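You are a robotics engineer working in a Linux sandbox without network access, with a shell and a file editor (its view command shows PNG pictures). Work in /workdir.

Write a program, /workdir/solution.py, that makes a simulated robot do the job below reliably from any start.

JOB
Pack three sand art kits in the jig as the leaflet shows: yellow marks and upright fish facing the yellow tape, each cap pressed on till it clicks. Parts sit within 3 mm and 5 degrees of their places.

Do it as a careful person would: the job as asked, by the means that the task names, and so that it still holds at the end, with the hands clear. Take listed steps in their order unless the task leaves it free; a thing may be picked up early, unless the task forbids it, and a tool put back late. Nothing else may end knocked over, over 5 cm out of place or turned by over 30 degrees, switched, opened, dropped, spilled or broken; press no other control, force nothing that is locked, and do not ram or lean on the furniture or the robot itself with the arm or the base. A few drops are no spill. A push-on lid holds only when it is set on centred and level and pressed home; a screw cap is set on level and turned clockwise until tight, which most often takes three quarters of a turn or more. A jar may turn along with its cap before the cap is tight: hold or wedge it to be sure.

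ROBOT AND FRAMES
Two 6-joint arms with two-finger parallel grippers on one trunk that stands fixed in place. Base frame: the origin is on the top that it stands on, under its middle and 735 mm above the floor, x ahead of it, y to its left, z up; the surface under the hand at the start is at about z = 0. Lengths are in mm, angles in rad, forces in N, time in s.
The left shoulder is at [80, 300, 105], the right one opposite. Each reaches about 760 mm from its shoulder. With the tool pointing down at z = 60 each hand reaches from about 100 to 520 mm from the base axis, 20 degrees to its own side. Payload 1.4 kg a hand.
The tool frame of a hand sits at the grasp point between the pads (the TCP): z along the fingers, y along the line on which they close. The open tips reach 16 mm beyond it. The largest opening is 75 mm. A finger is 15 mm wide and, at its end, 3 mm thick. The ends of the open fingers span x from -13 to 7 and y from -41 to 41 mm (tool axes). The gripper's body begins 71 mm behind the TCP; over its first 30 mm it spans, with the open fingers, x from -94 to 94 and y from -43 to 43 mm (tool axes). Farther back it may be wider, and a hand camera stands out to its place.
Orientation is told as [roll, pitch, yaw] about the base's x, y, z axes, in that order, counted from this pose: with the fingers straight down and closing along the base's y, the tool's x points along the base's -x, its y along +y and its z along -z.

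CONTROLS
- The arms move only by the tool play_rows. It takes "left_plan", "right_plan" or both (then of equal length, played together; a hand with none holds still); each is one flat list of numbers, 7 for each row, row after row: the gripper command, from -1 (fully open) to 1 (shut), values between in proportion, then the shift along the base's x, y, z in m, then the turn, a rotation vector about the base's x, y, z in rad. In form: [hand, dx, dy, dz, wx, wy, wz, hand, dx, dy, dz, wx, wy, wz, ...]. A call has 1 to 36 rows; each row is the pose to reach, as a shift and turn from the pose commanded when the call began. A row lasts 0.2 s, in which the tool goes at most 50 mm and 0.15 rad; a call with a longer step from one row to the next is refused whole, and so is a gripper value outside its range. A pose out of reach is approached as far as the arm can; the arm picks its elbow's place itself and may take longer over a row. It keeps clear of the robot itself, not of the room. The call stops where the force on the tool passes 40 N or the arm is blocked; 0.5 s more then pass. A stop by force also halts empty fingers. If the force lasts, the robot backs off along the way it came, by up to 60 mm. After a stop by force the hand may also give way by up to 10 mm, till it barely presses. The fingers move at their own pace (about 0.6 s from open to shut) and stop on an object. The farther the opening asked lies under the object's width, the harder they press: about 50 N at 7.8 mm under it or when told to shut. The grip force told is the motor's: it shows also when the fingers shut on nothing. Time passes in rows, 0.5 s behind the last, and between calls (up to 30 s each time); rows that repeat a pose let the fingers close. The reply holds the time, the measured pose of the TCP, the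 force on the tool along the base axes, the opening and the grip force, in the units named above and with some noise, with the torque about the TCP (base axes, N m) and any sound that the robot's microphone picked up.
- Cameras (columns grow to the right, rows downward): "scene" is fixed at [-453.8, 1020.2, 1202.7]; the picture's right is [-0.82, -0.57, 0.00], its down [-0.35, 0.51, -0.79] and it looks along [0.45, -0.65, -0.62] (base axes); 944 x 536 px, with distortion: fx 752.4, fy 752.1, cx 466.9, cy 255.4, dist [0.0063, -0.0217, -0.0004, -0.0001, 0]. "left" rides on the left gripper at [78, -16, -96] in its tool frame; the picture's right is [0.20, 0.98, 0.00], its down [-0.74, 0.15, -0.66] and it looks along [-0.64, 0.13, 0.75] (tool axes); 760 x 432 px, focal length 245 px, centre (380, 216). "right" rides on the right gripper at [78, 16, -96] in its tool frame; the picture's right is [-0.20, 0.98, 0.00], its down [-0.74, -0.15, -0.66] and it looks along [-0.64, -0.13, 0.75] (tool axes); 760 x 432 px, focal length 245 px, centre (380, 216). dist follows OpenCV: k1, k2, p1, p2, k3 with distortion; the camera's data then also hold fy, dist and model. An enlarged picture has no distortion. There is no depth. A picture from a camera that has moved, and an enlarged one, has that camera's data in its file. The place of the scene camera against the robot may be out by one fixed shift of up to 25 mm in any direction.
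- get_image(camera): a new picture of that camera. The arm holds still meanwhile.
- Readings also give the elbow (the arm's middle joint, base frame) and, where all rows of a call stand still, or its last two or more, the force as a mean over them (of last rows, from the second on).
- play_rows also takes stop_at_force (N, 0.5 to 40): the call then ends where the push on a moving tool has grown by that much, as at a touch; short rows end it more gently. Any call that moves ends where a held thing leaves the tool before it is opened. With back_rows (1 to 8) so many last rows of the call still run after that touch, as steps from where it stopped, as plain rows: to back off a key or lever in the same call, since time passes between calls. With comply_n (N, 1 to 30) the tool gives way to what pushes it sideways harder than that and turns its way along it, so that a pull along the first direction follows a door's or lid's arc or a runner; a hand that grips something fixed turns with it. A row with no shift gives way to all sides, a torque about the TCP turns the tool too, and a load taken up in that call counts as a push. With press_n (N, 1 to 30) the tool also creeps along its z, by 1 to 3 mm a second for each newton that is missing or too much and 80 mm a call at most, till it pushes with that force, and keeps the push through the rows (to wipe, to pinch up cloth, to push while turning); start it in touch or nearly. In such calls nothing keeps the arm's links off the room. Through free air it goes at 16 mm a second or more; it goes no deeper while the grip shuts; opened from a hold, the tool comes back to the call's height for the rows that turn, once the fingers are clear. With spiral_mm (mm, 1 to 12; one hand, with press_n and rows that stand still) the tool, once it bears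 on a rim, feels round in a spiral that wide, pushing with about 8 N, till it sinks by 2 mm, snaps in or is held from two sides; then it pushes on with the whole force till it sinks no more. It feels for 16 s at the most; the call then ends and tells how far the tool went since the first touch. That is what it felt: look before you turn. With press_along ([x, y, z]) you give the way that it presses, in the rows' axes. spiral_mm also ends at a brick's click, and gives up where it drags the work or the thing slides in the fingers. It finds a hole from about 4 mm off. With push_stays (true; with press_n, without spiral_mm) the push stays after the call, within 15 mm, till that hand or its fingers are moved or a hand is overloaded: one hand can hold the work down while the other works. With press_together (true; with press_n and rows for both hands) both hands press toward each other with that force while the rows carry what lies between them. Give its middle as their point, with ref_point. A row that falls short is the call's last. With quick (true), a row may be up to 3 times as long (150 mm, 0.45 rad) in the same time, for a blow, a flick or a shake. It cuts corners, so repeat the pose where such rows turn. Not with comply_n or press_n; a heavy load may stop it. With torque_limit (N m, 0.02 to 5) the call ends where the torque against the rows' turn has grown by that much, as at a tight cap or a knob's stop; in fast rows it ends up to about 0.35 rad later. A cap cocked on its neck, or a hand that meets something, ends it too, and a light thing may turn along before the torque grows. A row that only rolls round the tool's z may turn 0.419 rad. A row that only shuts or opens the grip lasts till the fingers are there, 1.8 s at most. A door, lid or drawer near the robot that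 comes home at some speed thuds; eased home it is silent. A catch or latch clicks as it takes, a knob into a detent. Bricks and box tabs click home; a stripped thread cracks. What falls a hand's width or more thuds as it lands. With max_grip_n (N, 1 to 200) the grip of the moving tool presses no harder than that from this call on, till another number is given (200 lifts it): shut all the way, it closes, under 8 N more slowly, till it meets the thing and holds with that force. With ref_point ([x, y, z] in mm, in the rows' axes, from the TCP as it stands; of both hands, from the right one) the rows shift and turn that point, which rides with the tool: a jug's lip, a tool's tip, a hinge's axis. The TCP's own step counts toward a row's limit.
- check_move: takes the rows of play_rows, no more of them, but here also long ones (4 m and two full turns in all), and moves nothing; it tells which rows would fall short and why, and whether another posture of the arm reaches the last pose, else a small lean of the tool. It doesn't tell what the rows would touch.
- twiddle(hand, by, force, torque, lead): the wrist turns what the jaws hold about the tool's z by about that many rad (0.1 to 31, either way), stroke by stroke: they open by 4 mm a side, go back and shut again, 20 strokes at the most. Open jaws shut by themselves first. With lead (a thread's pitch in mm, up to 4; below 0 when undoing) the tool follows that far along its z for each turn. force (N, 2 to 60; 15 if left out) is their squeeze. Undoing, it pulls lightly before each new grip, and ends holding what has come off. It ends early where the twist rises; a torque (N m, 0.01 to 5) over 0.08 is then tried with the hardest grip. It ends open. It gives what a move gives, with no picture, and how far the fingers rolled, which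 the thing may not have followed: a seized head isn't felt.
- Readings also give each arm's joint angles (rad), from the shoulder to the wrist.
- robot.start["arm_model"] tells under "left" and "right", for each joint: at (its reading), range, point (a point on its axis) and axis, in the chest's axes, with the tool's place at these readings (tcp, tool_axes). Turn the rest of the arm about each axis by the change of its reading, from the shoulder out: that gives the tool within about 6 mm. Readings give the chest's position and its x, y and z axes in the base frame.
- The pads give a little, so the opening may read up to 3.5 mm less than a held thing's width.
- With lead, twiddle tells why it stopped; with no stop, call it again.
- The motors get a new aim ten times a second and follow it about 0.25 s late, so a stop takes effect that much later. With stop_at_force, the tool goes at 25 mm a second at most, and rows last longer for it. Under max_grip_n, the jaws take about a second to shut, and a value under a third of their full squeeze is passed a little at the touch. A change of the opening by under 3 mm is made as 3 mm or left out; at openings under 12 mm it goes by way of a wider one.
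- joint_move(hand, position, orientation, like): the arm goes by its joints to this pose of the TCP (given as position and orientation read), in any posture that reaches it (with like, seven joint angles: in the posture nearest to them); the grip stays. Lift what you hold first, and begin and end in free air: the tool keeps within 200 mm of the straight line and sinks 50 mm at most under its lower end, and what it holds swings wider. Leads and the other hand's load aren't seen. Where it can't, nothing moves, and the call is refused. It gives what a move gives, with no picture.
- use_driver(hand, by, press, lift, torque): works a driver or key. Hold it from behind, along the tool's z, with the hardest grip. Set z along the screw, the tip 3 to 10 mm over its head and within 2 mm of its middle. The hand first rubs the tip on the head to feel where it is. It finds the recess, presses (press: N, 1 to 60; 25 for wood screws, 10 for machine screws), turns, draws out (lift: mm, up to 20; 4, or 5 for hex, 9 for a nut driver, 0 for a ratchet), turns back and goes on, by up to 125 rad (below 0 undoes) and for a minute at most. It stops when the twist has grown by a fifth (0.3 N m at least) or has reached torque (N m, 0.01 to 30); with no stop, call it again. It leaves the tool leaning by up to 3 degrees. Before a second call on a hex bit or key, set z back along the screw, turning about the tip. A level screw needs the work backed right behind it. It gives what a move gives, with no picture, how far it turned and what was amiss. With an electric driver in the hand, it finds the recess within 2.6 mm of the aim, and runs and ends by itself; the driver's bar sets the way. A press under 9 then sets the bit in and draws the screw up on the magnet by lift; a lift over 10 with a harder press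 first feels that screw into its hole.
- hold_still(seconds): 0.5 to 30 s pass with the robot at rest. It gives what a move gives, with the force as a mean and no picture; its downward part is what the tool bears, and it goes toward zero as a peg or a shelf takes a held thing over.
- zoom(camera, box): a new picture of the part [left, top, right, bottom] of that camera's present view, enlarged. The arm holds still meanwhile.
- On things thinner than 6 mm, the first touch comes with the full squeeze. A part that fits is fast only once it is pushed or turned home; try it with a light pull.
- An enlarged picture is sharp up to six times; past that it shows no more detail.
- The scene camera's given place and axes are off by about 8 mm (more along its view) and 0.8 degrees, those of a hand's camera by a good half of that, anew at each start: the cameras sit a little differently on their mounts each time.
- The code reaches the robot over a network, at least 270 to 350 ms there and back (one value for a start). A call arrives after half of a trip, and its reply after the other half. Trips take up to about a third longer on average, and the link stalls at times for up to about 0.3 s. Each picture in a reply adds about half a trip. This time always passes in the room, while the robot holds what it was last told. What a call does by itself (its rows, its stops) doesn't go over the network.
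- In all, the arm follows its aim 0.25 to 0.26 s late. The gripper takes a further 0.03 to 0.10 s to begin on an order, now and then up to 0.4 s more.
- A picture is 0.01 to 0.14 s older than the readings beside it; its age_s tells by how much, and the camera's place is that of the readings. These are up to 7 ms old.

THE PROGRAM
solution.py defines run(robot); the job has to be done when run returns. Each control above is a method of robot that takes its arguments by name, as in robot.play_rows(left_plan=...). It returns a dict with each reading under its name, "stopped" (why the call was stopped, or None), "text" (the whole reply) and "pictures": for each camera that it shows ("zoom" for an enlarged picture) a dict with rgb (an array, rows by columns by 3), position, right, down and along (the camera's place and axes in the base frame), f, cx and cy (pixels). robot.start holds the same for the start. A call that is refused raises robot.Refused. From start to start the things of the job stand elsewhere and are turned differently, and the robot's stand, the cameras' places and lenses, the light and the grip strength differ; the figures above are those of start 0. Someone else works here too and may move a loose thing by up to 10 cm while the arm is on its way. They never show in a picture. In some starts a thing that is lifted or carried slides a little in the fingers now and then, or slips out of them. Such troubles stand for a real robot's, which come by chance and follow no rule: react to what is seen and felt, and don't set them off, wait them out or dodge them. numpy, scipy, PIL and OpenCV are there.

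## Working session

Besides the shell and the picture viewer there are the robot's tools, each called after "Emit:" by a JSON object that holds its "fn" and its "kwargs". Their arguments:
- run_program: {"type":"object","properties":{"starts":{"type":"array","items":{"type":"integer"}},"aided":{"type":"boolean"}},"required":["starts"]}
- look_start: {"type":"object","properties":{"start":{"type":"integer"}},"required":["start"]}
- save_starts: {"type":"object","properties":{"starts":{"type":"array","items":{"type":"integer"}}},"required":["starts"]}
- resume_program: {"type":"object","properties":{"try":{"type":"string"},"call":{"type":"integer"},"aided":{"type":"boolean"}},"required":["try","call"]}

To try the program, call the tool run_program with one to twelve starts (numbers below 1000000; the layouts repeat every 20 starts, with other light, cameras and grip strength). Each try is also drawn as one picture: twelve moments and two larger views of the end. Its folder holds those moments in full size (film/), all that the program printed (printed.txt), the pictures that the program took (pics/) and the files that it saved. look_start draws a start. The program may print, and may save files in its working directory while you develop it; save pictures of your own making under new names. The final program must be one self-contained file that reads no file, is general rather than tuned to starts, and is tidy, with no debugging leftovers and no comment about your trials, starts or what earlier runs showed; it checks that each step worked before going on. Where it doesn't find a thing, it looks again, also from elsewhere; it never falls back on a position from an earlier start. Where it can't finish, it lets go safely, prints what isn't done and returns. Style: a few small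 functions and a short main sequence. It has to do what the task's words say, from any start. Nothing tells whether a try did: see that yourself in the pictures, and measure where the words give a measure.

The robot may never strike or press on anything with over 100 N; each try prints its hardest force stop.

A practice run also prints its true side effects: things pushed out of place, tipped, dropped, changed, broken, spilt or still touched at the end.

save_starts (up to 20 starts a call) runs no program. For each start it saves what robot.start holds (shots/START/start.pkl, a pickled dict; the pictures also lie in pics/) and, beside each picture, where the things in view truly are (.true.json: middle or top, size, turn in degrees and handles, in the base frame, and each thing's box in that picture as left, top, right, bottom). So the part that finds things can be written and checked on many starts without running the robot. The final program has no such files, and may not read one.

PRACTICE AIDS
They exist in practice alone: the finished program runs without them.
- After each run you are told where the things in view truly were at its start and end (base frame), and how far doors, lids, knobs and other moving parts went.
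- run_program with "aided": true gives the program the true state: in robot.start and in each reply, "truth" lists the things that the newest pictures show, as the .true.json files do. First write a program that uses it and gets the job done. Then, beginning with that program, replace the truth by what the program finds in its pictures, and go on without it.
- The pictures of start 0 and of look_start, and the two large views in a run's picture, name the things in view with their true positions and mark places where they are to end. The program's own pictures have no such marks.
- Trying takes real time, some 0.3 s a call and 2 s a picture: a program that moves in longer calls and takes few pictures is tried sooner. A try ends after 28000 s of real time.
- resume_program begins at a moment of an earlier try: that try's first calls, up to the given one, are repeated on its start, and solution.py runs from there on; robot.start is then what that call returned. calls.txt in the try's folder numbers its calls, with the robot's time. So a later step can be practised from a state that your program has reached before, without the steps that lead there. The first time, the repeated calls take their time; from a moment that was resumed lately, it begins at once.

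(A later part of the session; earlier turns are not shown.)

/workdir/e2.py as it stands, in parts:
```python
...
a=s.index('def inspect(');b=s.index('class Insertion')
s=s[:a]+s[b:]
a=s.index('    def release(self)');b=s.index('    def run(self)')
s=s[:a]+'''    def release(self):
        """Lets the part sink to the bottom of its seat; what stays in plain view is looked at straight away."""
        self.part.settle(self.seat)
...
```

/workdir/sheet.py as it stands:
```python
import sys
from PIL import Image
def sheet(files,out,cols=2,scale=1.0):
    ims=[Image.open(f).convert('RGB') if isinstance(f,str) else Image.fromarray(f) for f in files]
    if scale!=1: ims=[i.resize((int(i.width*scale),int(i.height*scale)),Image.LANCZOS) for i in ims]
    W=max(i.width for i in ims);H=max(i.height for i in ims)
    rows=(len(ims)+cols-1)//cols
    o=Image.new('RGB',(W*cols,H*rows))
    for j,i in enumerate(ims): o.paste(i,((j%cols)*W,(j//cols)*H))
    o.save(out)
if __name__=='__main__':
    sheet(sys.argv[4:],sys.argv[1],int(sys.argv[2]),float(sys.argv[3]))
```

View /workdir/v/a040.png

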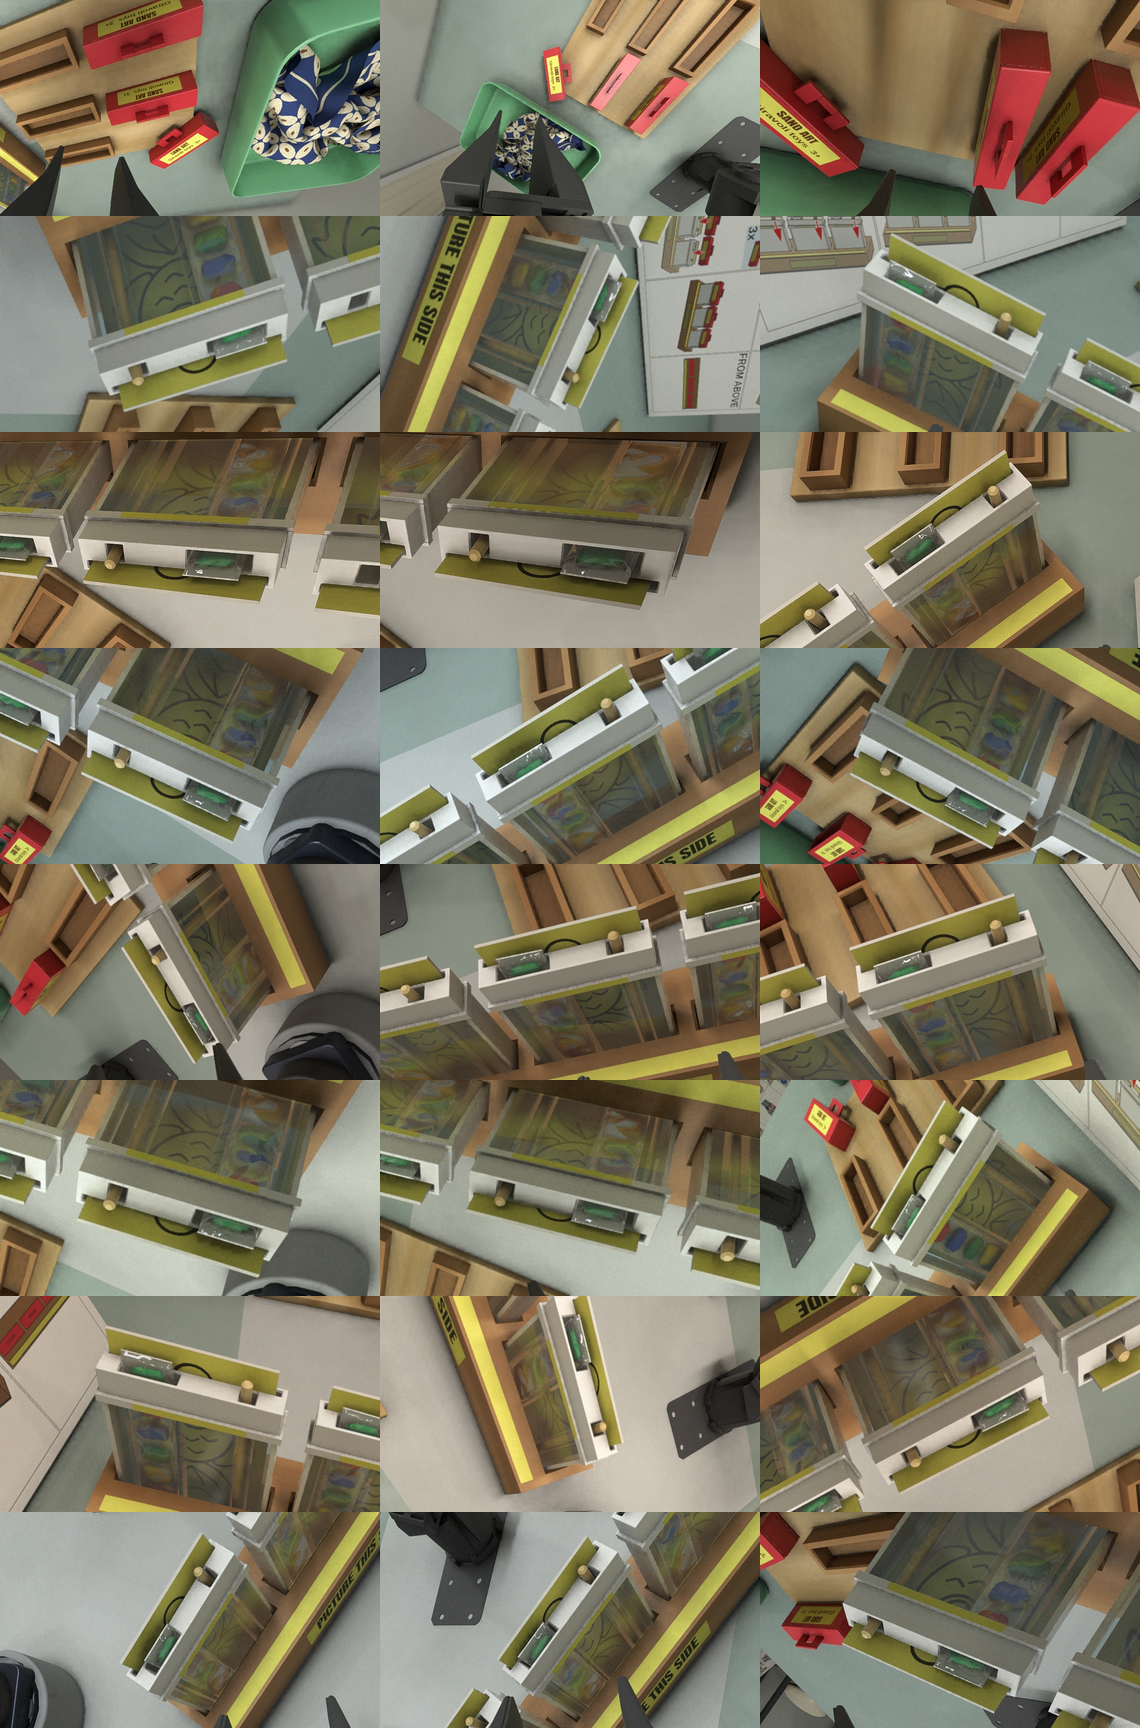

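View /workdir/v/b.png

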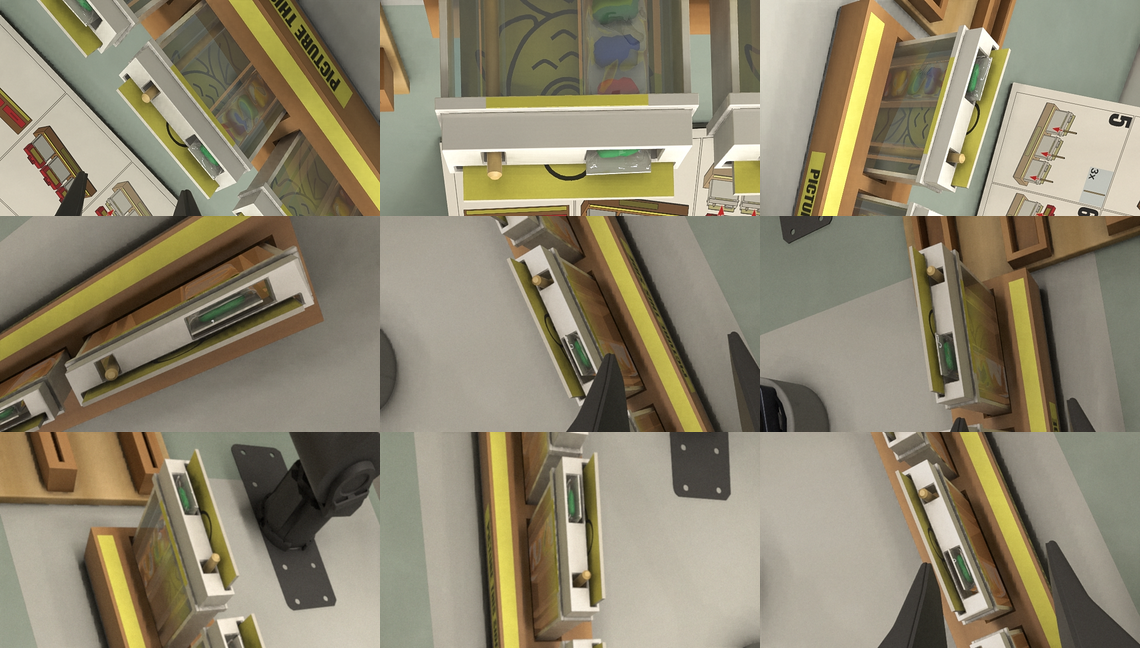

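```bash
cd /workdir && python - <<'E'
import glob
from sheet import sheet
n=lambda f:int(f.split('/')[-1].split('_')[0])
run='runs/040_start92'
f=sorted(glob.glob(run+'/pics/*.png'),key=n)
c=[f[i] for i in range(1,len(f)-1) if 'zoom' in f[i] and 'zoom' not in f[i-1] and 'zoom' not in f[i+1] and 500<n(f[i])<700]
print([n(x) for x in c])
sheet(c,'v/a.png',4,0.4)
E
grep -c -i click runs/040_start*/calls.txt runs/039_start*/calls.txt; head -5 runs/040_start92/calls.txt
```

```text
[506, 546, 591, 636, 682, 696]
runs/040_start101/calls.txt:0
runs/040_start92/calls.txt:0
runs/040_start94/calls.txt:0
runs/040_start95/calls.txt:0
runs/040_start96/calls.txt:0
runs/040_start97/calls.txt:0
runs/040_start98/calls.txt:0
runs/040_start99/calls.txt:0
runs/039_start100/calls.txt:0
runs/039_start86/calls.txt:0
runs/039_start87/calls.txt:0
runs/039_start88/calls.txt:0
runs/039_start89/calls.txt:0
runs/039_start90/calls.txt:0
runs/039_start91/calls.txt:0
runs/039_start93/calls.txt:0
1 4.1 s play_rows
2 9.0 s play_rows
3 9.3 s zoom
4 31.8 s play_rows
5 32.1 s get_image
```

View /workdir/v/a.png

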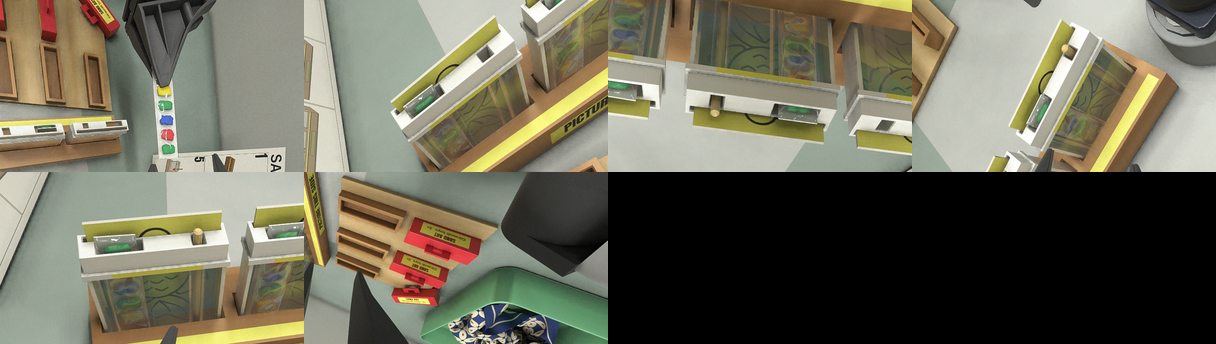

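View /workdir/runs/040_start92/film.png

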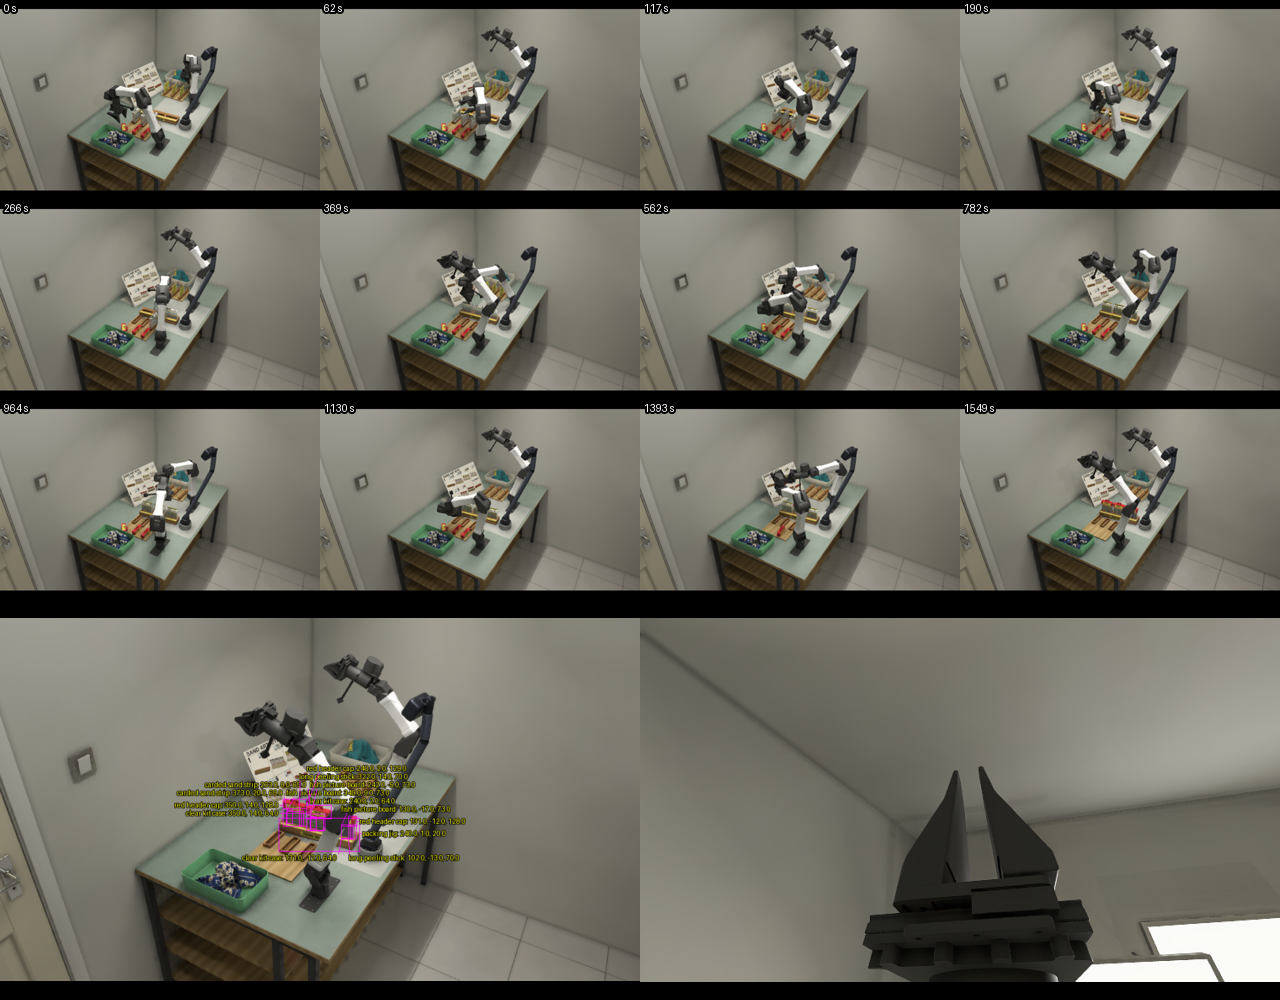

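```bash
cd /workdir && cat solution.py | sed -n 1,620p
```

```text
"""Packs three sand art kits in the jig, in the order of the leaflet.

Lengths are in mm.  A pose is a 4x4 matrix.  A part's own frame stands in the middle of its foot:
x to the right as seen from its front, y to its back, z up.
"""
import contextlib
import functools
import itertools
from collections import namedtuple

import cv2
import numpy as np
from scipy.optimize import linear_sum_assignment
from scipy.spatial.transform import Rotation

RNG = np.random.default_rng(0)


class Setback(Exception):
    """A step didn't work; the robot takes stock and plans anew."""


class Blocked(Setback):
    """An arm finds no way to where it should go."""


# ---------------------------------------------------------------- poses

def shift(x=0.0, y=0.0, z=0.0):
    step = np.stack(np.broadcast_arrays(x, y, z), -1)
    pose = np.tile(np.eye(4), step.shape[:-1] + (1, 1))
    pose[..., :3, 3] = step
    return pose


def turn(axis, degrees):
    pose = np.eye(4)
    pose[:3, :3] = Rotation.from_euler(axis, degrees, degrees=True).as_matrix()
    return pose


def twist(step):
    """The poses for steps of the form [x, y, z, rotation vector]."""
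    step = np.asarray(step, float)
    pose = np.zeros(step.shape[:-1] + (4, 4))
    pose[..., :3, :3] = Rotation.from_rotvec(step[..., 3:].reshape(-1, 3)).as_matrix().reshape(step.shape[:-1] + (3, 3))
    pose[..., :3, 3], pose[..., 3, 3] = step[..., :3], 1
    return pose


def untwist(pose):
    return np.concatenate([pose[..., :3, 3], Rotation.from_matrix(pose[..., :3, :3]).as_rotvec()], -1)


def inv(pose):
    return np.linalg.inv(pose)


def dot(a, b):
    return (a * b).sum(-1)


def apply(pose, points):
    return points @ np.swapaxes(pose[..., :3, :3], -1, -2) + pose[..., None, :3, 3]


def separation(a, b, lever=70):
    """How far poses are apart; a turn counts as it moves the end of a lever."""
    return np.linalg.norm(untwist(inv(a) @ b) * np.repeat((1, lever), 3), axis=-1)


def spread(frame, mm=1.0, degrees=np.degrees(1)):
    """Six columns: steps of these sizes along and about the axes of a frame."""
    axes, origin = frame[:3, :3], frame[:3, 3]
    steps = np.block([[axes, np.cross(origin, axes.T).T], [np.zeros((3, 3)), axes]])
    return steps * np.r_[np.ones(3) * mm, np.ones(3) * np.radians(degrees)]


HERE, NOWHERE, DOWN, UP = np.eye(4), shift(z=-9000), turn('y', 180), np.array([0.0, 0.0, 1.0])


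# ---------------------------------------------------------------- shapes

COLOURS = dict(table=(165, 178, 170), brown=(160, 139, 103), pit=(104, 87, 64), tape=(216, 228, 138),
               wood=(174, 162, 128), bar=(158, 136, 104), white=(195, 204, 195), hole=(150, 153, 142),
               red=(196, 94, 96), label=(219, 212, 140), fish=(227, 236, 159), card=(188, 196, 185),
               stick=(239, 228, 183), blister=(201, 209, 199), black=(85, 88, 85),
               yellow=(225, 205, 85), green=(95, 170, 115), blue=(90, 110, 200))
OPPONENT = np.array([[0.09, 0.09, 0.09], [1, -1, 0], [0.32, 0.32, -0.64]], np.float32).T


class Shape:
    """A thing's faces, each a quadrilateral with a paint, marks along their edges, and the boxes
    (x0, x1, y0, y1, z0, z1) that it fills.  A `finer` shape has truer colours, but no edges to rely on."""

    def __init__(self, faces, boxes=None, finer=None):
        self.faces, self.quads, self.finer = faces, np.array([quad for quad, _ in faces], float), finer or self
        self.paint = np.array([paint for _, paint in faces])
        self.boxes = np.reshape(boxes or np.c_[self.quads.min((0, 1)), self.quads.max((0, 1))], (-1, 3, 2))
        self.bounds = np.c_[self.boxes.min((0, 2)), self.boxes.max((0, 2))]
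        ends = {tuple(sorted([tuple(a), tuple(b)])) for quad in self.quads.round(3)
                for a, b in zip(quad, np.roll(quad, 1, 0)) if (a != b).any()}
        marks, steps = [], []
        for a, b in np.array(sorted(ends)):
            count = int(np.linalg.norm(b - a) / 0.6) + 1
            marks.append(a + np.outer(np.arange(count) + 0.5, b - a) / count)
            steps.append(np.tile((b - a) / count, (count, 1)))
        self.marks, self.steps = np.concatenate(marks), np.concatenate(steps)

    def carrying(self, riders):
        return Shape(self.faces + [face for shape, pose in riders for face in placed(shape.faces, pose)]) if riders else self


def ring(x0, x1, y0, y1, z):
    return np.array([[x0, y0, z], [x1, y0, z], [x1, y1, z], [x0, y1, z]], float)


def loft(low, high, paints):
    """The faces between two rings; of a box, these are its front, right, back and left."""
    paints = itertools.cycle(paints.split())
    return [([low[i - 1], low[i], high[i], high[i - 1]], next(paints)) for i in np.roll(range(len(low)), -1)]


def block(x0, x1, y0, y1, z0, z1, paint, sides=None):
    low, high = ring(x0, x1, y0, y1, z0), ring(x0, x1, y0, y1, z1)
    return loft(low, high, sides or paint) + [(high, paint), (low[::-1], paint)]


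def hollow(x, y, length, width, top, depth, bevel, paint, inside):
    """An opening in a top face, with a bevelled mouth."""
    mouth, neck, floor = [ring(x - length / 2 - b, x + length / 2 + b, y - width / 2 - b, y + width / 2 + b, z)
                          for b, z in ((bevel, top), (0, top - bevel), (0, top - depth))]
    return ([(mouth, 'opening'), (floor, inside)] + loft(floor[::-1], neck[::-1], inside)
            + (loft(neck[::-1], mouth[::-1], paint) if bevel else []))


def window(length, height, y, z, depth):
    """A clear pane in a front face: the walls behind it show, but what lies beyond them can't be foretold."""
    mouth, floor, *walls = placed(hollow(0, z, length, height, -y, depth, 0, 'white', 'white'), turn('x', 90))
    return [mouth, (floor[0], 'clear'), *walls]


def sticker(x0, x1, y, z0, z1, paint):
    """A patch on a front face."""
    return [([[x0, y, z0], [x1, y, z0], [x1, y, z1], [x0, y, z1]], paint)]


def rod(radius, length, paint):
    angles = np.arange(12) * np.pi / 6
    low = np.c_[radius * np.cos(angles), radius * np.sin(angles), np.zeros(12)]
    high = low + (0, 0, length)
    fans = [[0, i, i + 1, i + 2] for i in range(1, 11, 2)]
    return loft(low, high, paint) + [(high[fan], paint) for fan in fans] + [(low[fan[::-1]], paint) for fan in fans]


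def placed(faces, pose):
    return [(apply(pose, np.array(quad, float)), paint) for quad, paint in faces]


ROWS = (-80, 0, 80)
POCKETS = (-110, 0, 110)
JIG = Shape(block(-167.5, 167.5, -40, 40, 0, 40, 'brown') + sticker(-65.4, 65.4, -40.05, 9.8, 30.6, 'label')
            + [(ring(-160.4, 160.4, -37.15, -24.95, 40.05), 'tape')]
            + [face for x in POCKETS for face in hollow(x, 0, 95.1, 19.95, 40, 29.5, 2.25, 'brown', 'pit')])
RACK = Shape(block(-105, 105, -115, 115, 0, 8.5, 'wood')
             + [face for y in ROWS for face in block(-100, 100, y - 11, y + 11, 8.5, 33.5, 'bar')
                + hollow(-50, y, 88.9, 4.8, 33.5, 21, 0, 'bar', 'pit') + hollow(33, y, 28.9, 8.5, 33.5, 21, 0, 'bar', 'pit')],
             [(-105, 105, -115, 115, 0, 8.5)] + [(-100, 100, y - 11, y + 11, 0, 33.5) for y in ROWS])
TRAY = Shape(block(-114.5, 114.5, -114.5, 114.5, 0, 9, 'wood')
             + [face for y in ROWS for face in block(4, 112, y - 17, y + 17, 9, 25, 'bar')
                + hollow(58, y, 97, 22.4, 25, 14, 0, 'bar', 'pit')],
             [(-114.5, 114.5, -114.5, 114.5, 0, 9)] + [(4, 112, y - 17, y + 17, 0, 25) for y in ROWS])
CASE = Shape(block(-47, 47, -9.5, 9.5, 0, 89.1, 'white')
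             + [face for yaw in (0, 180) for face in placed(window(90, 87, -9.5, 45.5, 19), turn('z', yaw))]
             + block(-49, 49, -11.35, 11.35, 89.1, 93.6, 'white') + sticker(-30, 30, -11.4, 89.4, 93.3, 'tape')
             + block(-47, 47, -9.6, 9.6, 93.6, 108, 'white') + hollow(0, 5.6, 87.6, 3.8, 108, 14, 0.7, 'white', 'hole')
             + hollow(-22, -2.73, 28.7, 9.3, 108, 14, 0.7, 'white', 'hole')
             + hollow(28.05, -2.71, 8.3, 9.3, 108, 14, 0.7, 'white', 'hole'))
BOARD = Shape(block(-42.5, 42.5, -1, 1, 0, 117, 'white', 'fish white card white'))
BACKING = block(-12.5, 12.5, 2.2, 3, 0, 110, 'card')
SACHETS = [face for z, paint in zip(np.arange(6) * 17.5, 'red yellow green blue red green'.split())
           for face in block(-8.4, 8.4, -2, 2.2, z + 5.25, z + 17.25, paint)]
STRIP = Shape(BACKING + block(-10, 10, -3, 2.2, 3, 107, 'blister'), [(-12.5, 12.5, -3, 3, 0, 110)], Shape(BACKING + SACHETS))
STICK = Shape(rod(3, 112, 'stick'))
CAP = Shape(block(-49.5, 49.5, -12, 12, 0, 32.5, 'red') + block(-18, 18, -1.3, 1.3, 32.5, 47.5, 'red')
            + [face for yaw in (0, 180) for face in placed(sticker(-35.1, 35.1, -12.1, 4.9, 27, 'label'), turn('z', yaw))],
            [(-49.5, 49.5, -12, 12, 0, 32.5), (-18, 18, -1.3, 1.3, 0, 47.5)])
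LINK = Shape(block(-38, 38, -38, 38, -30, 290, 'clear'))


@functools.cache
def fingers(gap):
    """The gripper in its tool frame, as the hand's camera sees it."""
    rings = [np.array([[far, 0, z], [near, 0, z], [near, thick, z], [far, min(thick, 4), z]]) for z, near, far, thick
             in ((-63, 7.5, -75, 25), (-45, 7.5, -48.9, 20.05), (-10.6, 7.15, -26.2, 6.33), (16, 6.05, -6.25, 2.66))]
    faces = placed(loft(*rings[:2], 'clear') + loft(*rings[1:3], 'black') + loft(*rings[2:], 'black')
                   + [(rings[3], 'black')], shift(y=gap / 2))
    return Shape(faces + [(quad[::-1] * (1, -1, 1), paint) for quad, paint in faces]
                 + block(-94, 15, -43, 43, -100, -63, 'clear') + block(-80, -8, -36, 36, -260, -100, 'clear'))


# ---------------------------------------------------------------- seeing

FAINT = 0.12    # where the tone changes by less, shading decides which side of an edge is the brighter
Fit = namedtuple('Fit', 'merit count share pose weight pull')


class View:
    """A picture and the pose of its camera."""

    def __init__(self, picture, camera=None):
        self.camera, self.pose = camera, np.eye(4)
        axes = np.stack([picture['right'], picture['down'], picture['along']], 1)
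        self.pose[:3, :3], self.pose[:3, 3] = Rotation.from_matrix(axes).as_matrix(), picture['position']
        self.f, self.centre = picture['f'], np.array([picture['cx'], picture['cy']]) - 0.5
        self.rgb = picture['rgb'].astype(np.float32)
        self.size = np.array(self.rgb.shape[1::-1])
        self.blurs = {}

    def pixels(self, points):
        """Where points, given in the camera's frame, lie in the picture."""
        return points[..., :2] / np.maximum(points[..., 2:], 1.0) * self.f + self.centre

    def rays(self, pixels):
        return np.c_[(pixels - self.centre) / self.f, np.ones(len(pixels))]

    def shows(self, points):
        pixels = self.pixels(points)
        return (points[..., 2] > 15) & np.all((pixels > 3) & (pixels < self.size - 4), -1)

    def sample(self, pixels, blur, feature=np.asarray):
        if (blur, feature) not in self.blurs:
            self.blurs[blur, feature] = feature(cv2.GaussianBlur(self.rgb, (0, 0), blur))
        return cv2.remap(self.blurs[blur, feature], pixels.astype(np.float32), None, cv2.INTER_LINEAR,
                         borderMode=cv2.BORDER_REPLICATE)


def tone(rgb):
    """Brightness and two hues, whose differences depend on neither exposure nor colour cast.
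    Brightness counts for little, as shadows change it."""
    return np.log(rgb + np.float32(12)) @ OPPONENT


def slant(rgb):
    """Cosine and sine of twice the angle at which an edge runs, whichever of its sides is brighter."""
    down, right = np.gradient(np.log(rgb + np.float32(12)), axis=(0, 1))
    xx, yy, xy = dot(right, right), dot(down, down), dot(right, down)
    grain = np.float32(4 * np.median(xx + yy) + 0.012 ** 2)
    return cv2.merge([xx - yy, 2 * xy]) / (xx + yy + grain)[..., None]


class Backdrop:
    """What a camera should see round some rays, of things that stand on the table."""

    def __init__(self, things, camera, rays, margin):
        quads = np.concatenate([apply(inv(camera) @ pose, shape.quads) for shape, pose in things])
        paint = np.concatenate([shape.paint for shape, _ in things])
        normal = np.cross(quads[:, 2] - quads[:, 0], quads[:, 3] - quads[:, 1])
        normal /= np.linalg.norm(normal, axis=1, keepdims=True)
        offset = dot(normal, quads[:, 0])
        seen = (offset < 0) & (quads[..., 2].max(1) > 0)
        seen &= (quads[..., :2] > quads[..., 2:] * (rays[:, :2].min(0) - margin)).any(1).all(1)
        seen &= (quads[..., :2] < quads[..., 2:] * (rays[:, :2].max(0) + margin)).any(1).all(1)
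        self.sides = np.cross(np.roll(quads, -1, 1), quads)[seen].transpose(1, 2, 0).astype(np.float32)
        self.normal, self.offset = normal[seen].astype(np.float32), offset[seen].astype(np.float32)
        self.opening = paint[seen] == 'opening'
        light = np.where(paint[seen] == 'black', 1, 0.79 + 0.21 * np.maximum(normal[seen] @ camera[2, :3], 0))
        colours = np.array([COLOURS.get(name, (np.nan,) * 3) for name in paint[seen]]).reshape(-1, 3)
        self.tones = tone(np.vstack([colours * light[:, None], COLOURS['table']]))

    def cast(self, rays):
        """The depth and the tone that each ray meets; the tone is NaN where it can't be foretold."""
        rays = rays.astype(np.float32)
        within = np.all([rays @ side >= 0 for side in self.sides], 0)
        depth = np.where(within, self.offset / np.minimum(rays @ self.normal.T, -1e-9), np.inf)
        for column in np.flatnonzero(self.opening):
            rows = np.flatnonzero(within[:, column])
            level = depth[rows, column, None]
            depth[rows] = np.where((depth[rows] > level - 0.01) & (depth[rows] < level + 0.01), np.inf, depth[rows])
        depth = np.c_[depth, np.full(len(rays), 1e9)]
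        return depth.min(1), self.tones[depth.argmin(1)]


def in_sight(view, shape, pose, others):
    """The share of a thing that is in the picture and not behind other things."""
    points = apply(inv(view.pose) @ pose, shape.marks[::len(shape.marks) // 200 + 1])
    rays = view.rays(view.pixels(points))
    return (view.shows(points) & (Backdrop(others, view.pose, rays, 0).cast(rays)[0] > points[:, 2] - 8)).mean()


def outline(view, shape, pose, others, reach, count):
    """Points on a thing's visible edges: their places in its frame, the normals in the picture and
    the change of tone between `reach` pixels to either side."""
    local = inv(view.pose) @ pose
    points = apply(local, shape.marks)
    pixels = view.pixels(points)
    step = view.pixels(points + shape.steps @ local[:3, :3].T) - pixels
    length = (np.linalg.norm(step, axis=1) + 1e-9) * view.shows(points)
    pitch = max(3.0, length.sum() / (8 * count))
    chosen = np.flatnonzero(np.diff(np.floor(np.cumsum(length) / pitch), prepend=0))
    if not len(chosen):
        return np.zeros((0, 3)), np.zeros((0, 2)), np.zeros((0, 3))
    rays = view.rays(pixels[chosen])
    backdrop = Backdrop([(shape, pose)] + others, view.pose, rays, (reach + 3) / view.f)
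    chosen = chosen[backdrop.cast(rays)[0] > points[chosen, 2] - 0.3]
< truncated lines 306-327 >
...e.T)) / (sum(a * a for a in seen) + size + 0.001)
    across, down = normal.T.astype(np.float32)
    cos, sin = cv2.split(view.sample(pixels + np.float32(view.centre), reach / 2, slant))
    match = np.where(size < FAINT ** 2, cos * (across ** 2 - down ** 2) + sin * 2 * across * down, match)
    weight = np.clip(size, 0.02, 0.03)
    return match @ weight / weight.sum()


def search(view, shape, guess, others, doubt):
    """Narrows a cloud of poses round a guess down to the one that fits the picture best."""
    marks = outline(view, shape, guess, others, 2, 60)[0]
    if len(marks) < 8:
        return guess
    cloud = RNG.normal(size=(3000, doubt.shape[1]))
    moved = view.pixels(apply(inv(view.pose) @ guess @ twist(cloud[:200] @ doubt.T), marks))
    width = np.median(np.linalg.norm(moved - np.median(moved, 0), axis=2))
    extent = np.ptp(np.median(moved, 0), axis=0).max()
    reach, best = 2.0 ** np.clip(np.round(np.log2(min(width / 3, extent / 16) + 1e-6)), 1, 4), guess
    while reach >= 2:
        edges = outline(view, shape, best, others, reach, 130)
        for _ in range(3):
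            poses = guess @ twist(cloud @ doubt.T)
            score = agreement(view, poses, edges, reach) - 0.003 * dot(cloud, cloud)
            order = np.argsort(-score)[:40]
            best, elite = poses[order[0]], cloud[order]
            pick = RNG.integers(40, size=(3, 700))
            cloud = np.vstack([elite, elite[pick[0]] + RNG.uniform(0, 0.7, (700, 1)) * (elite[pick[1]] - elite[pick[2]])
                               + RNG.normal(size=(700, cloud.shape[1])) * 0.25 * reach / max(width, reach)])
        reach /= 2
    return best


def edge_offsets(view, pose, edges):
    """For each outline point: how it moves across the edge with the pose, and the places and
    strengths of the like edges that the picture shows near it."""
    marks, normal, change = edges
    local = inv(view.pose) @ pose
    pixels = view.pixels(apply(local, marks))
    moved = view.pixels(apply(local @ twist(np.diag([1e-2] * 3 + [1e-4] * 3)), marks)) - pixels
    slope = np.einsum('knc,nc->nk', moved, normal) / ([1e-2] * 3 + [1e-4] * 3)
    across = np.arange(-7, 7.1, 0.5)
    line = pixels[:, None] + across[:, None] * normal[:, None]
    profile = sum(view.sample(line + k * normal[:, None, ::-1] * (-1, 1), 0.8) for k in (-2, 0, 2)) / 3
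    rise = np.gradient(profile, 0.5, axis=1) / (profile.mean(1, keepdims=True) + 12) @ OPPONENT
    size = np.linalg.norm(change, axis=1, keepdims=True)
    rise = np.maximum(np.einsum('nsc,nc->ns', rise, change / size), 0.7 * abs(rise[..., 0]) * (size < FAINT))
    before, here, after = rise[:, :-2], rise[:, 1:-1], rise[:, 2:]
    peak = (here > before) & (here >= after) & (here > 0.002)
    place = across[1:-1] + 0.25 * (after - before) / np.maximum(2 * here - before - after, 1e-6)
    return slope, np.where(peak, place, 99), np.where(peak, here ** 2 / (here ** 2 + 0.012 ** 2 + (0.1 * size) ** 2), 0)


def refine(view, shape, guess, pose, others, doubt):
    """Fits a thing's edges to a fraction of a pixel, weighed against the guess and its doubt.  Also gives
    what the picture alone tells of the step from the guess: an information matrix and vector."""
    prior = inv(doubt @ doubt.T + np.diag([1e-6] * 3 + [1e-10] * 3))
    weight, pull = np.zeros((6, 6)), np.zeros(6)
    for widths in ((2.5, 2, 1.5, 1.2), (1.5, 1.2, 1, 0.8, 0.8)):
        edges = outline(view, shape, pose, others, 1, 400)
        if not len(edges[0]):
            break
        slope, place, strength = edge_offsets(view, pose, edges)
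        away, step = untwist(inv(guess) @ pose), np.zeros(6)
        for width in np.repeat(widths, 2):
            share = strength * np.exp(-0.5 * ((place - (slope @ step)[:, None]) / width) ** 2)
            total = share.sum(1) + 1e-9
            aim, trust = (share * place).sum(1) / total, total / (total + 0.15) / 2.5 ** 2
            weight, pull = slope.T * trust @ slope, slope.T @ (trust * (aim + slope @ away))
            step = np.linalg.solve(weight + prior, pull) - away
        pose = pose @ twist(step)
    return pose, weight, pull


def fit(view, shape, riders, guess, others, doubt, tries):
    """A thing's pose in a picture, with the things that ride on it as a help."""
    whole, fits = shape.carrying(riders), []
    while len(fits) < tries and not any(found.merit > 0.7 for found in fits):
        start = search(view, whole, guess, others, doubt)
        carried = [(rider, start @ local) for rider, local in riders]
        pose, weight, pull = refine(view, shape, guess, start, others + carried, doubt)
        edges = outline(view, whole, pose, others, 2, 300)
        merit = agreement(view, pose[None], edges, 2)[0] * min(len(edges[0]) / 90, 1)
        fits.append(Fit(merit, len(edges[0]), in_sight(view, whole, pose, others), pose, weight, pull))
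    return max(fits, key=lambda found: found.merit)


def vote(view, shape, poses, others):
    """From 1 to -1, whether the colours in a picture speak for the first or for the second of two poses of a thing."""
    pixels = view.pixels(apply(inv(view.pose) @ np.array(poses), shape.marks)).reshape(-1, 2)
    pixels = RNG.uniform(*np.clip([pixels.min(0), pixels.max(0)], 0, view.size), (8000, 2))
    rays, seen = view.rays(pixels), view.sample(pixels[None], 1, tone)[0]
    first, second = [Backdrop([(shape.finer, pose)] + others, view.pose, rays, 0).cast(rays)[1] for pose in poses]
    nearer = np.linalg.norm(seen - first, axis=1) < np.linalg.norm(seen - second, axis=1)
    votes = (2 * nearer - 1)[np.linalg.norm(first - second, axis=1) > 0.15]
    return votes.sum() / (len(votes) + 150)


def hues(view, pose, area, z):
    """The hues that a picture shows in a level area (x0, x1, y0, y1) of a frame."""
    points = np.c_[RNG.uniform(*np.reshape(area, (2, 2)).T, (300, 2)), np.full(300, z)]
    return view.sample(view.pixels(apply(inv(view.pose) @ pose, points))[None], 1, tone)[0, :, 1:]


def skew(view, pose):
    """By how many degrees a strip is turned from this pose; the top edge of its card shows as a bright line."""
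    angles = np.arange(-8, 8.1, 0.5)
    poses = pose @ shift(y=np.arange(-4.2, 4.3, 0.2))[:, None] @ twist(np.outer(np.radians(angles), (0, 0, 0, 0, 0, 1)))
    pixels = view.pixels(apply(inv(view.pose) @ poses, np.linspace((-10.5, 2.6, 110), (10.5, 2.6, 110), 22)))
    light = view.sample(pixels.reshape(len(poses), -1, 2), 0.8, tone)[..., 0].reshape(pixels.shape[:-1])
    return angles[(light[6:-6] - np.maximum(light[:-12], light[12:])).mean(2).max(0).argmax()]


def hunt(view, shape, rests, area, vacant):
    """The likeliest poses of a thing that lies at some vacant place in an area (x0, x1, y0, y1), turned any way."""
    size, found = np.ptp(shape.bounds, axis=1).max(), []
    xs, ys = [np.arange(low + (high - low) % size / 2, high + 1, size) for low, high in np.reshape(area, (2, 2))]
    cloud = twist(RNG.uniform(-0.5, 0.5, (2500, 6)) * (size, size, 0, 0, 0, np.radians(30)))
    for x, y, yaw, rest in itertools.product(xs, ys, range(0, 360, 30), rests):
        middle = apply(inv(view.pose), np.array([[x, y, 0]]))
        if view.shows(middle)[0]:
            reach = max(2, round(size / 30 * view.f / middle[0, 2]))
            local = turn('z', yaw) @ rest
            poses = shift(x, y) @ cloud @ local
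            scores = agreement(view, poses, outline(view, shape, shift(x, y) @ local, [], reach, 50), reach) * vacant(poses)
            found.append((scores.max(), poses[scores.argmax()].copy()))
    return [pose for _, pose in sorted(found, key=lambda pair: -pair[0])[:10]]


# ---------------------------------------------------------------- kinematics

UPPER_ARM, FOREARM, ELBOW_BEND = 264.0, 252.25, 1.811
LOWER = np.array([-2.58, -1.536, 0.35, -1.536, -1.536, -2.059])
UPPER = np.array([2.58, 2.059, 3.054, 1.536, 1.536, 2.059])


def forward(base, joints):
    """The tool's pose for joint angles, and each joint's place and axis."""
    swing, shoulder, elbow, wrist, side, roll = np.moveaxis(joints, -1, 0)[..., None]
    out = np.concatenate([np.cos(swing), np.sin(swing), 0 * swing], -1)
    across = np.cross(UP, out)
    rise, pitch = ELBOW_BEND - shoulder - elbow, np.pi - shoulder - elbow - wrist
    link, zero = out * np.sin(pitch) - UP * np.cos(pitch), -out * np.cos(pitch) - UP * np.sin(pitch)
    z = link * np.cos(side) + across * np.sin(side)
    x = zero * np.cos(roll) + np.cross(z, zero) * np.sin(roll)
    places = np.cumsum([base + 0 * out, 20 * out, UPPER_ARM * (out * np.sin(shoulder) + UP * np.cos(shoulder)),
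                        FOREARM * (out * np.cos(rise) + UP * np.sin(rise)), 74 * link, 40 * z], 0)
    pose = np.zeros(out.shape[:-1] + (4, 4))
    pose[..., :3, :], pose[..., 3, 3] = np.stack([x, np.cross(z, x), z, places[4] + 44 * x + 166.4 * z], -1), 1
    axes = [UP + 0 * out, across, across, across, np.cross(link, across), z]
    return pose, np.moveaxis(places, 0, -2), np.stack(axes, -2)


def inverse(base, pose):
    """The joint angles for a pose of the tool, and how far (rad) the arm then is from being stretched."""
    x, z = pose[..., :3, 0], pose[..., :3, 2]
    centre = pose[..., :3, 3] - 44 * x - 166.4 * z - base
    swing = np.arctan2(centre[..., 1], centre[..., 0])
    out = np.stack([np.cos(swing), np.sin(swing), 0 * swing], -1)
    pitch, side = np.arctan2(dot(z, out), -z[..., 2]), np.arcsin(np.clip(dot(z, np.cross(UP, out)), -1, 1))
    far, high = dot(centre, out) - 20 - 74 * np.sin(pitch), centre[..., 2] + 74 * np.cos(pitch)
    span = np.hypot(far, high)
    bend = np.arccos(np.clip((span ** 2 - UPPER_ARM ** 2 - FOREARM ** 2) / (2 * UPPER_ARM * FOREARM), -1, 1))
    shoulder = np.arctan2(far, high) - np.arctan2(FOREARM * np.sin(bend), UPPER_ARM + FOREARM * np.cos(bend))
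    elbow = bend + ELBOW_BEND - np.pi / 2
    zero = -out * np.cos(pitch)[..., None] - UP * np.sin(pitch)[..., None]
    roll = np.arctan2(dot(x, np.cross(z, zero)), dot(x, zero))
    joints = np.stack([swing, shoulder, elbow, np.pi - pitch - shoulder - elbow, side, roll], -1)
    return joints, (UPPER_ARM + FOREARM - span) / 200


# ---------------------------------------------------------------- what is where

class Belief:
    """One Kalman filter over the poses of all frames: things, arms and cameras."""

    def __init__(self):
        self.frames, self.cov = [], np.zeros((0, 0))

    def slope(self, thing, viewer):
        """How a frame, as seen from another, moves along its own axes with each unknown."""
        slope = np.zeros((6, len(self.cov)))
        for frame, sign in ((thing, 1), (viewer, -1)):
            while frame:
                slope[:, frame.index] += sign * frame.screws()
                frame = frame.parent
        return spread(inv(thing.world())) @ slope

    def doubt(self, thing, viewer):
        slope = self.slope(thing, viewer)
        return np.linalg.cholesky(slope @ self.cov @ slope.T + np.diag([1e-4] * 3 + [1e-8] * 3))

    def learn(self, thing, viewer, found):
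        """Takes in a fit, and tells by how many standard deviations it was off the belief.
        However sharp the picture, it is trusted to 0.25 mm and 0.2 degrees at best."""
        slope = self.slope(thing, viewer)
        shared = self.cov @ slope.T
        scatter = slope @ shared + spread(HERE, 0.25, 0.2) ** 2
        gain = inv(np.eye(6) + found.weight @ scatter)
        self.cov = self.cov - shared @ gain @ found.weight @ shared.T
        self.cov = (self.cov + self.cov.T) / 2
        pull = gain @ found.pull
        for frame in self.frames:
            frame.nudge(shared[frame.index] @ pull)
        return np.sqrt(pull @ scatter @ pull)


class Frame:
    """A pose on a parent frame, with six unknowns in the belief."""

    def __init__(self, belief, parent, local, doubt):
        self.belief, self.index = belief, slice(len(belief.cov), len(belief.cov) + 6)
        belief.frames.append(self)
        belief.cov = np.pad(belief.cov, (0, 6))
        self.first = parent, local, doubt
        self.put(*self.first)

    def put(self, parent, local, doubt):
        self.parent, self.local = parent, local
        self.belief.cov[self.index] = self.belief.cov[:, self.index] = 0
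        self.loosen(doubt)

    def loosen(self, doubt):
        self.belief.cov[self.index, self.index] += doubt @ doubt.T

    def fade(self, keep, doubt):
        """Lets an error that doesn't last give way to a new one."""
        self.local = twist(untwist(self.local) * keep)
        self.belief.cov[self.index] *= keep
        self.belief.cov[:, self.index] *= keep
        self.loosen(doubt * np.sqrt(1 - keep ** 2))

    def rides(self, frame):
        return self.parent is frame or bool(self.parent and self.parent.rides(frame))

    def world(self):
        return self.parent.world() @ self.local if self.parent else self.local

    def screws(self):
        return spread(self.world())

    def nudge(self, step):
        self.local = self.local @ twist(step)


class Joints(Frame):
    """An arm's six joints; in place of a pose, `local` holds the errors of their readings."""

    def __init__(self, belief, base):
        self.read = np.zeros(6)
        super().__init__(belief, base, np.zeros(6), np.diag(np.radians([1.5, 1.5, 1.5, 2.5, 2.5, 3])))

    def origin(self):
        return self.parent.local[:3, 3]

    def world(self):
        return forward(self.origin(), self.read + self.local)[0]

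    def screws(self):
        _, places, axes = forward(self.origin(), self.read + self.local)
        return np.r_[np.cross(places, axes).T, axes.T]

    def nudge(self, step):
        self.local = self.local + step


class Thing(Frame):
    """A frame with a shape.  A part must rise by `depth` to come free; it has a `seat` once it is put in,
    and is `home` once it is known to be all the way down.  A thing with a `heading` may be moved, but not turned round."""

    def __init__(self, belief, shape, parent, local, doubt, depth=0):
        self.shape, self.depth, self.seat, self.home, self.last, self.heading = shape, depth, None, False, None, np.zeros(3)
        super().__init__(belief, parent, local, doubt)

    def settle(self, seat):
        self.put(seat.parent, seat.local, spread(HERE, (0.6, 0.6, 0.8), (1, 0.6, 0.6)))
        self.seat, self.depth = seat, seat.depth

    def proud(self):
        """How far the part stands above its seat."""
        return self.local[2, 3] - self.seat.local[2, 3]

    def lose(self):
        """Forgets all but where the thing was last."""
        self.last, self.seat, self.home = self.last if self.lost() else self.world(), None, False
        self.put(None, NOWHERE, np.zeros((6, 6)))

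    def lost(self):
        return self.world()[2, 3] < NOWHERE[2, 3] / 2


class Camera(Frame):
    def __init__(self, belief, robot, name, parent, mount, doubt):
        self.robot, self.name, self.lens = robot, name, View(robot.start['pictures'][name])
        super().__init__(belief, parent, inv(mount) @ self.lens.pose, doubt)
```

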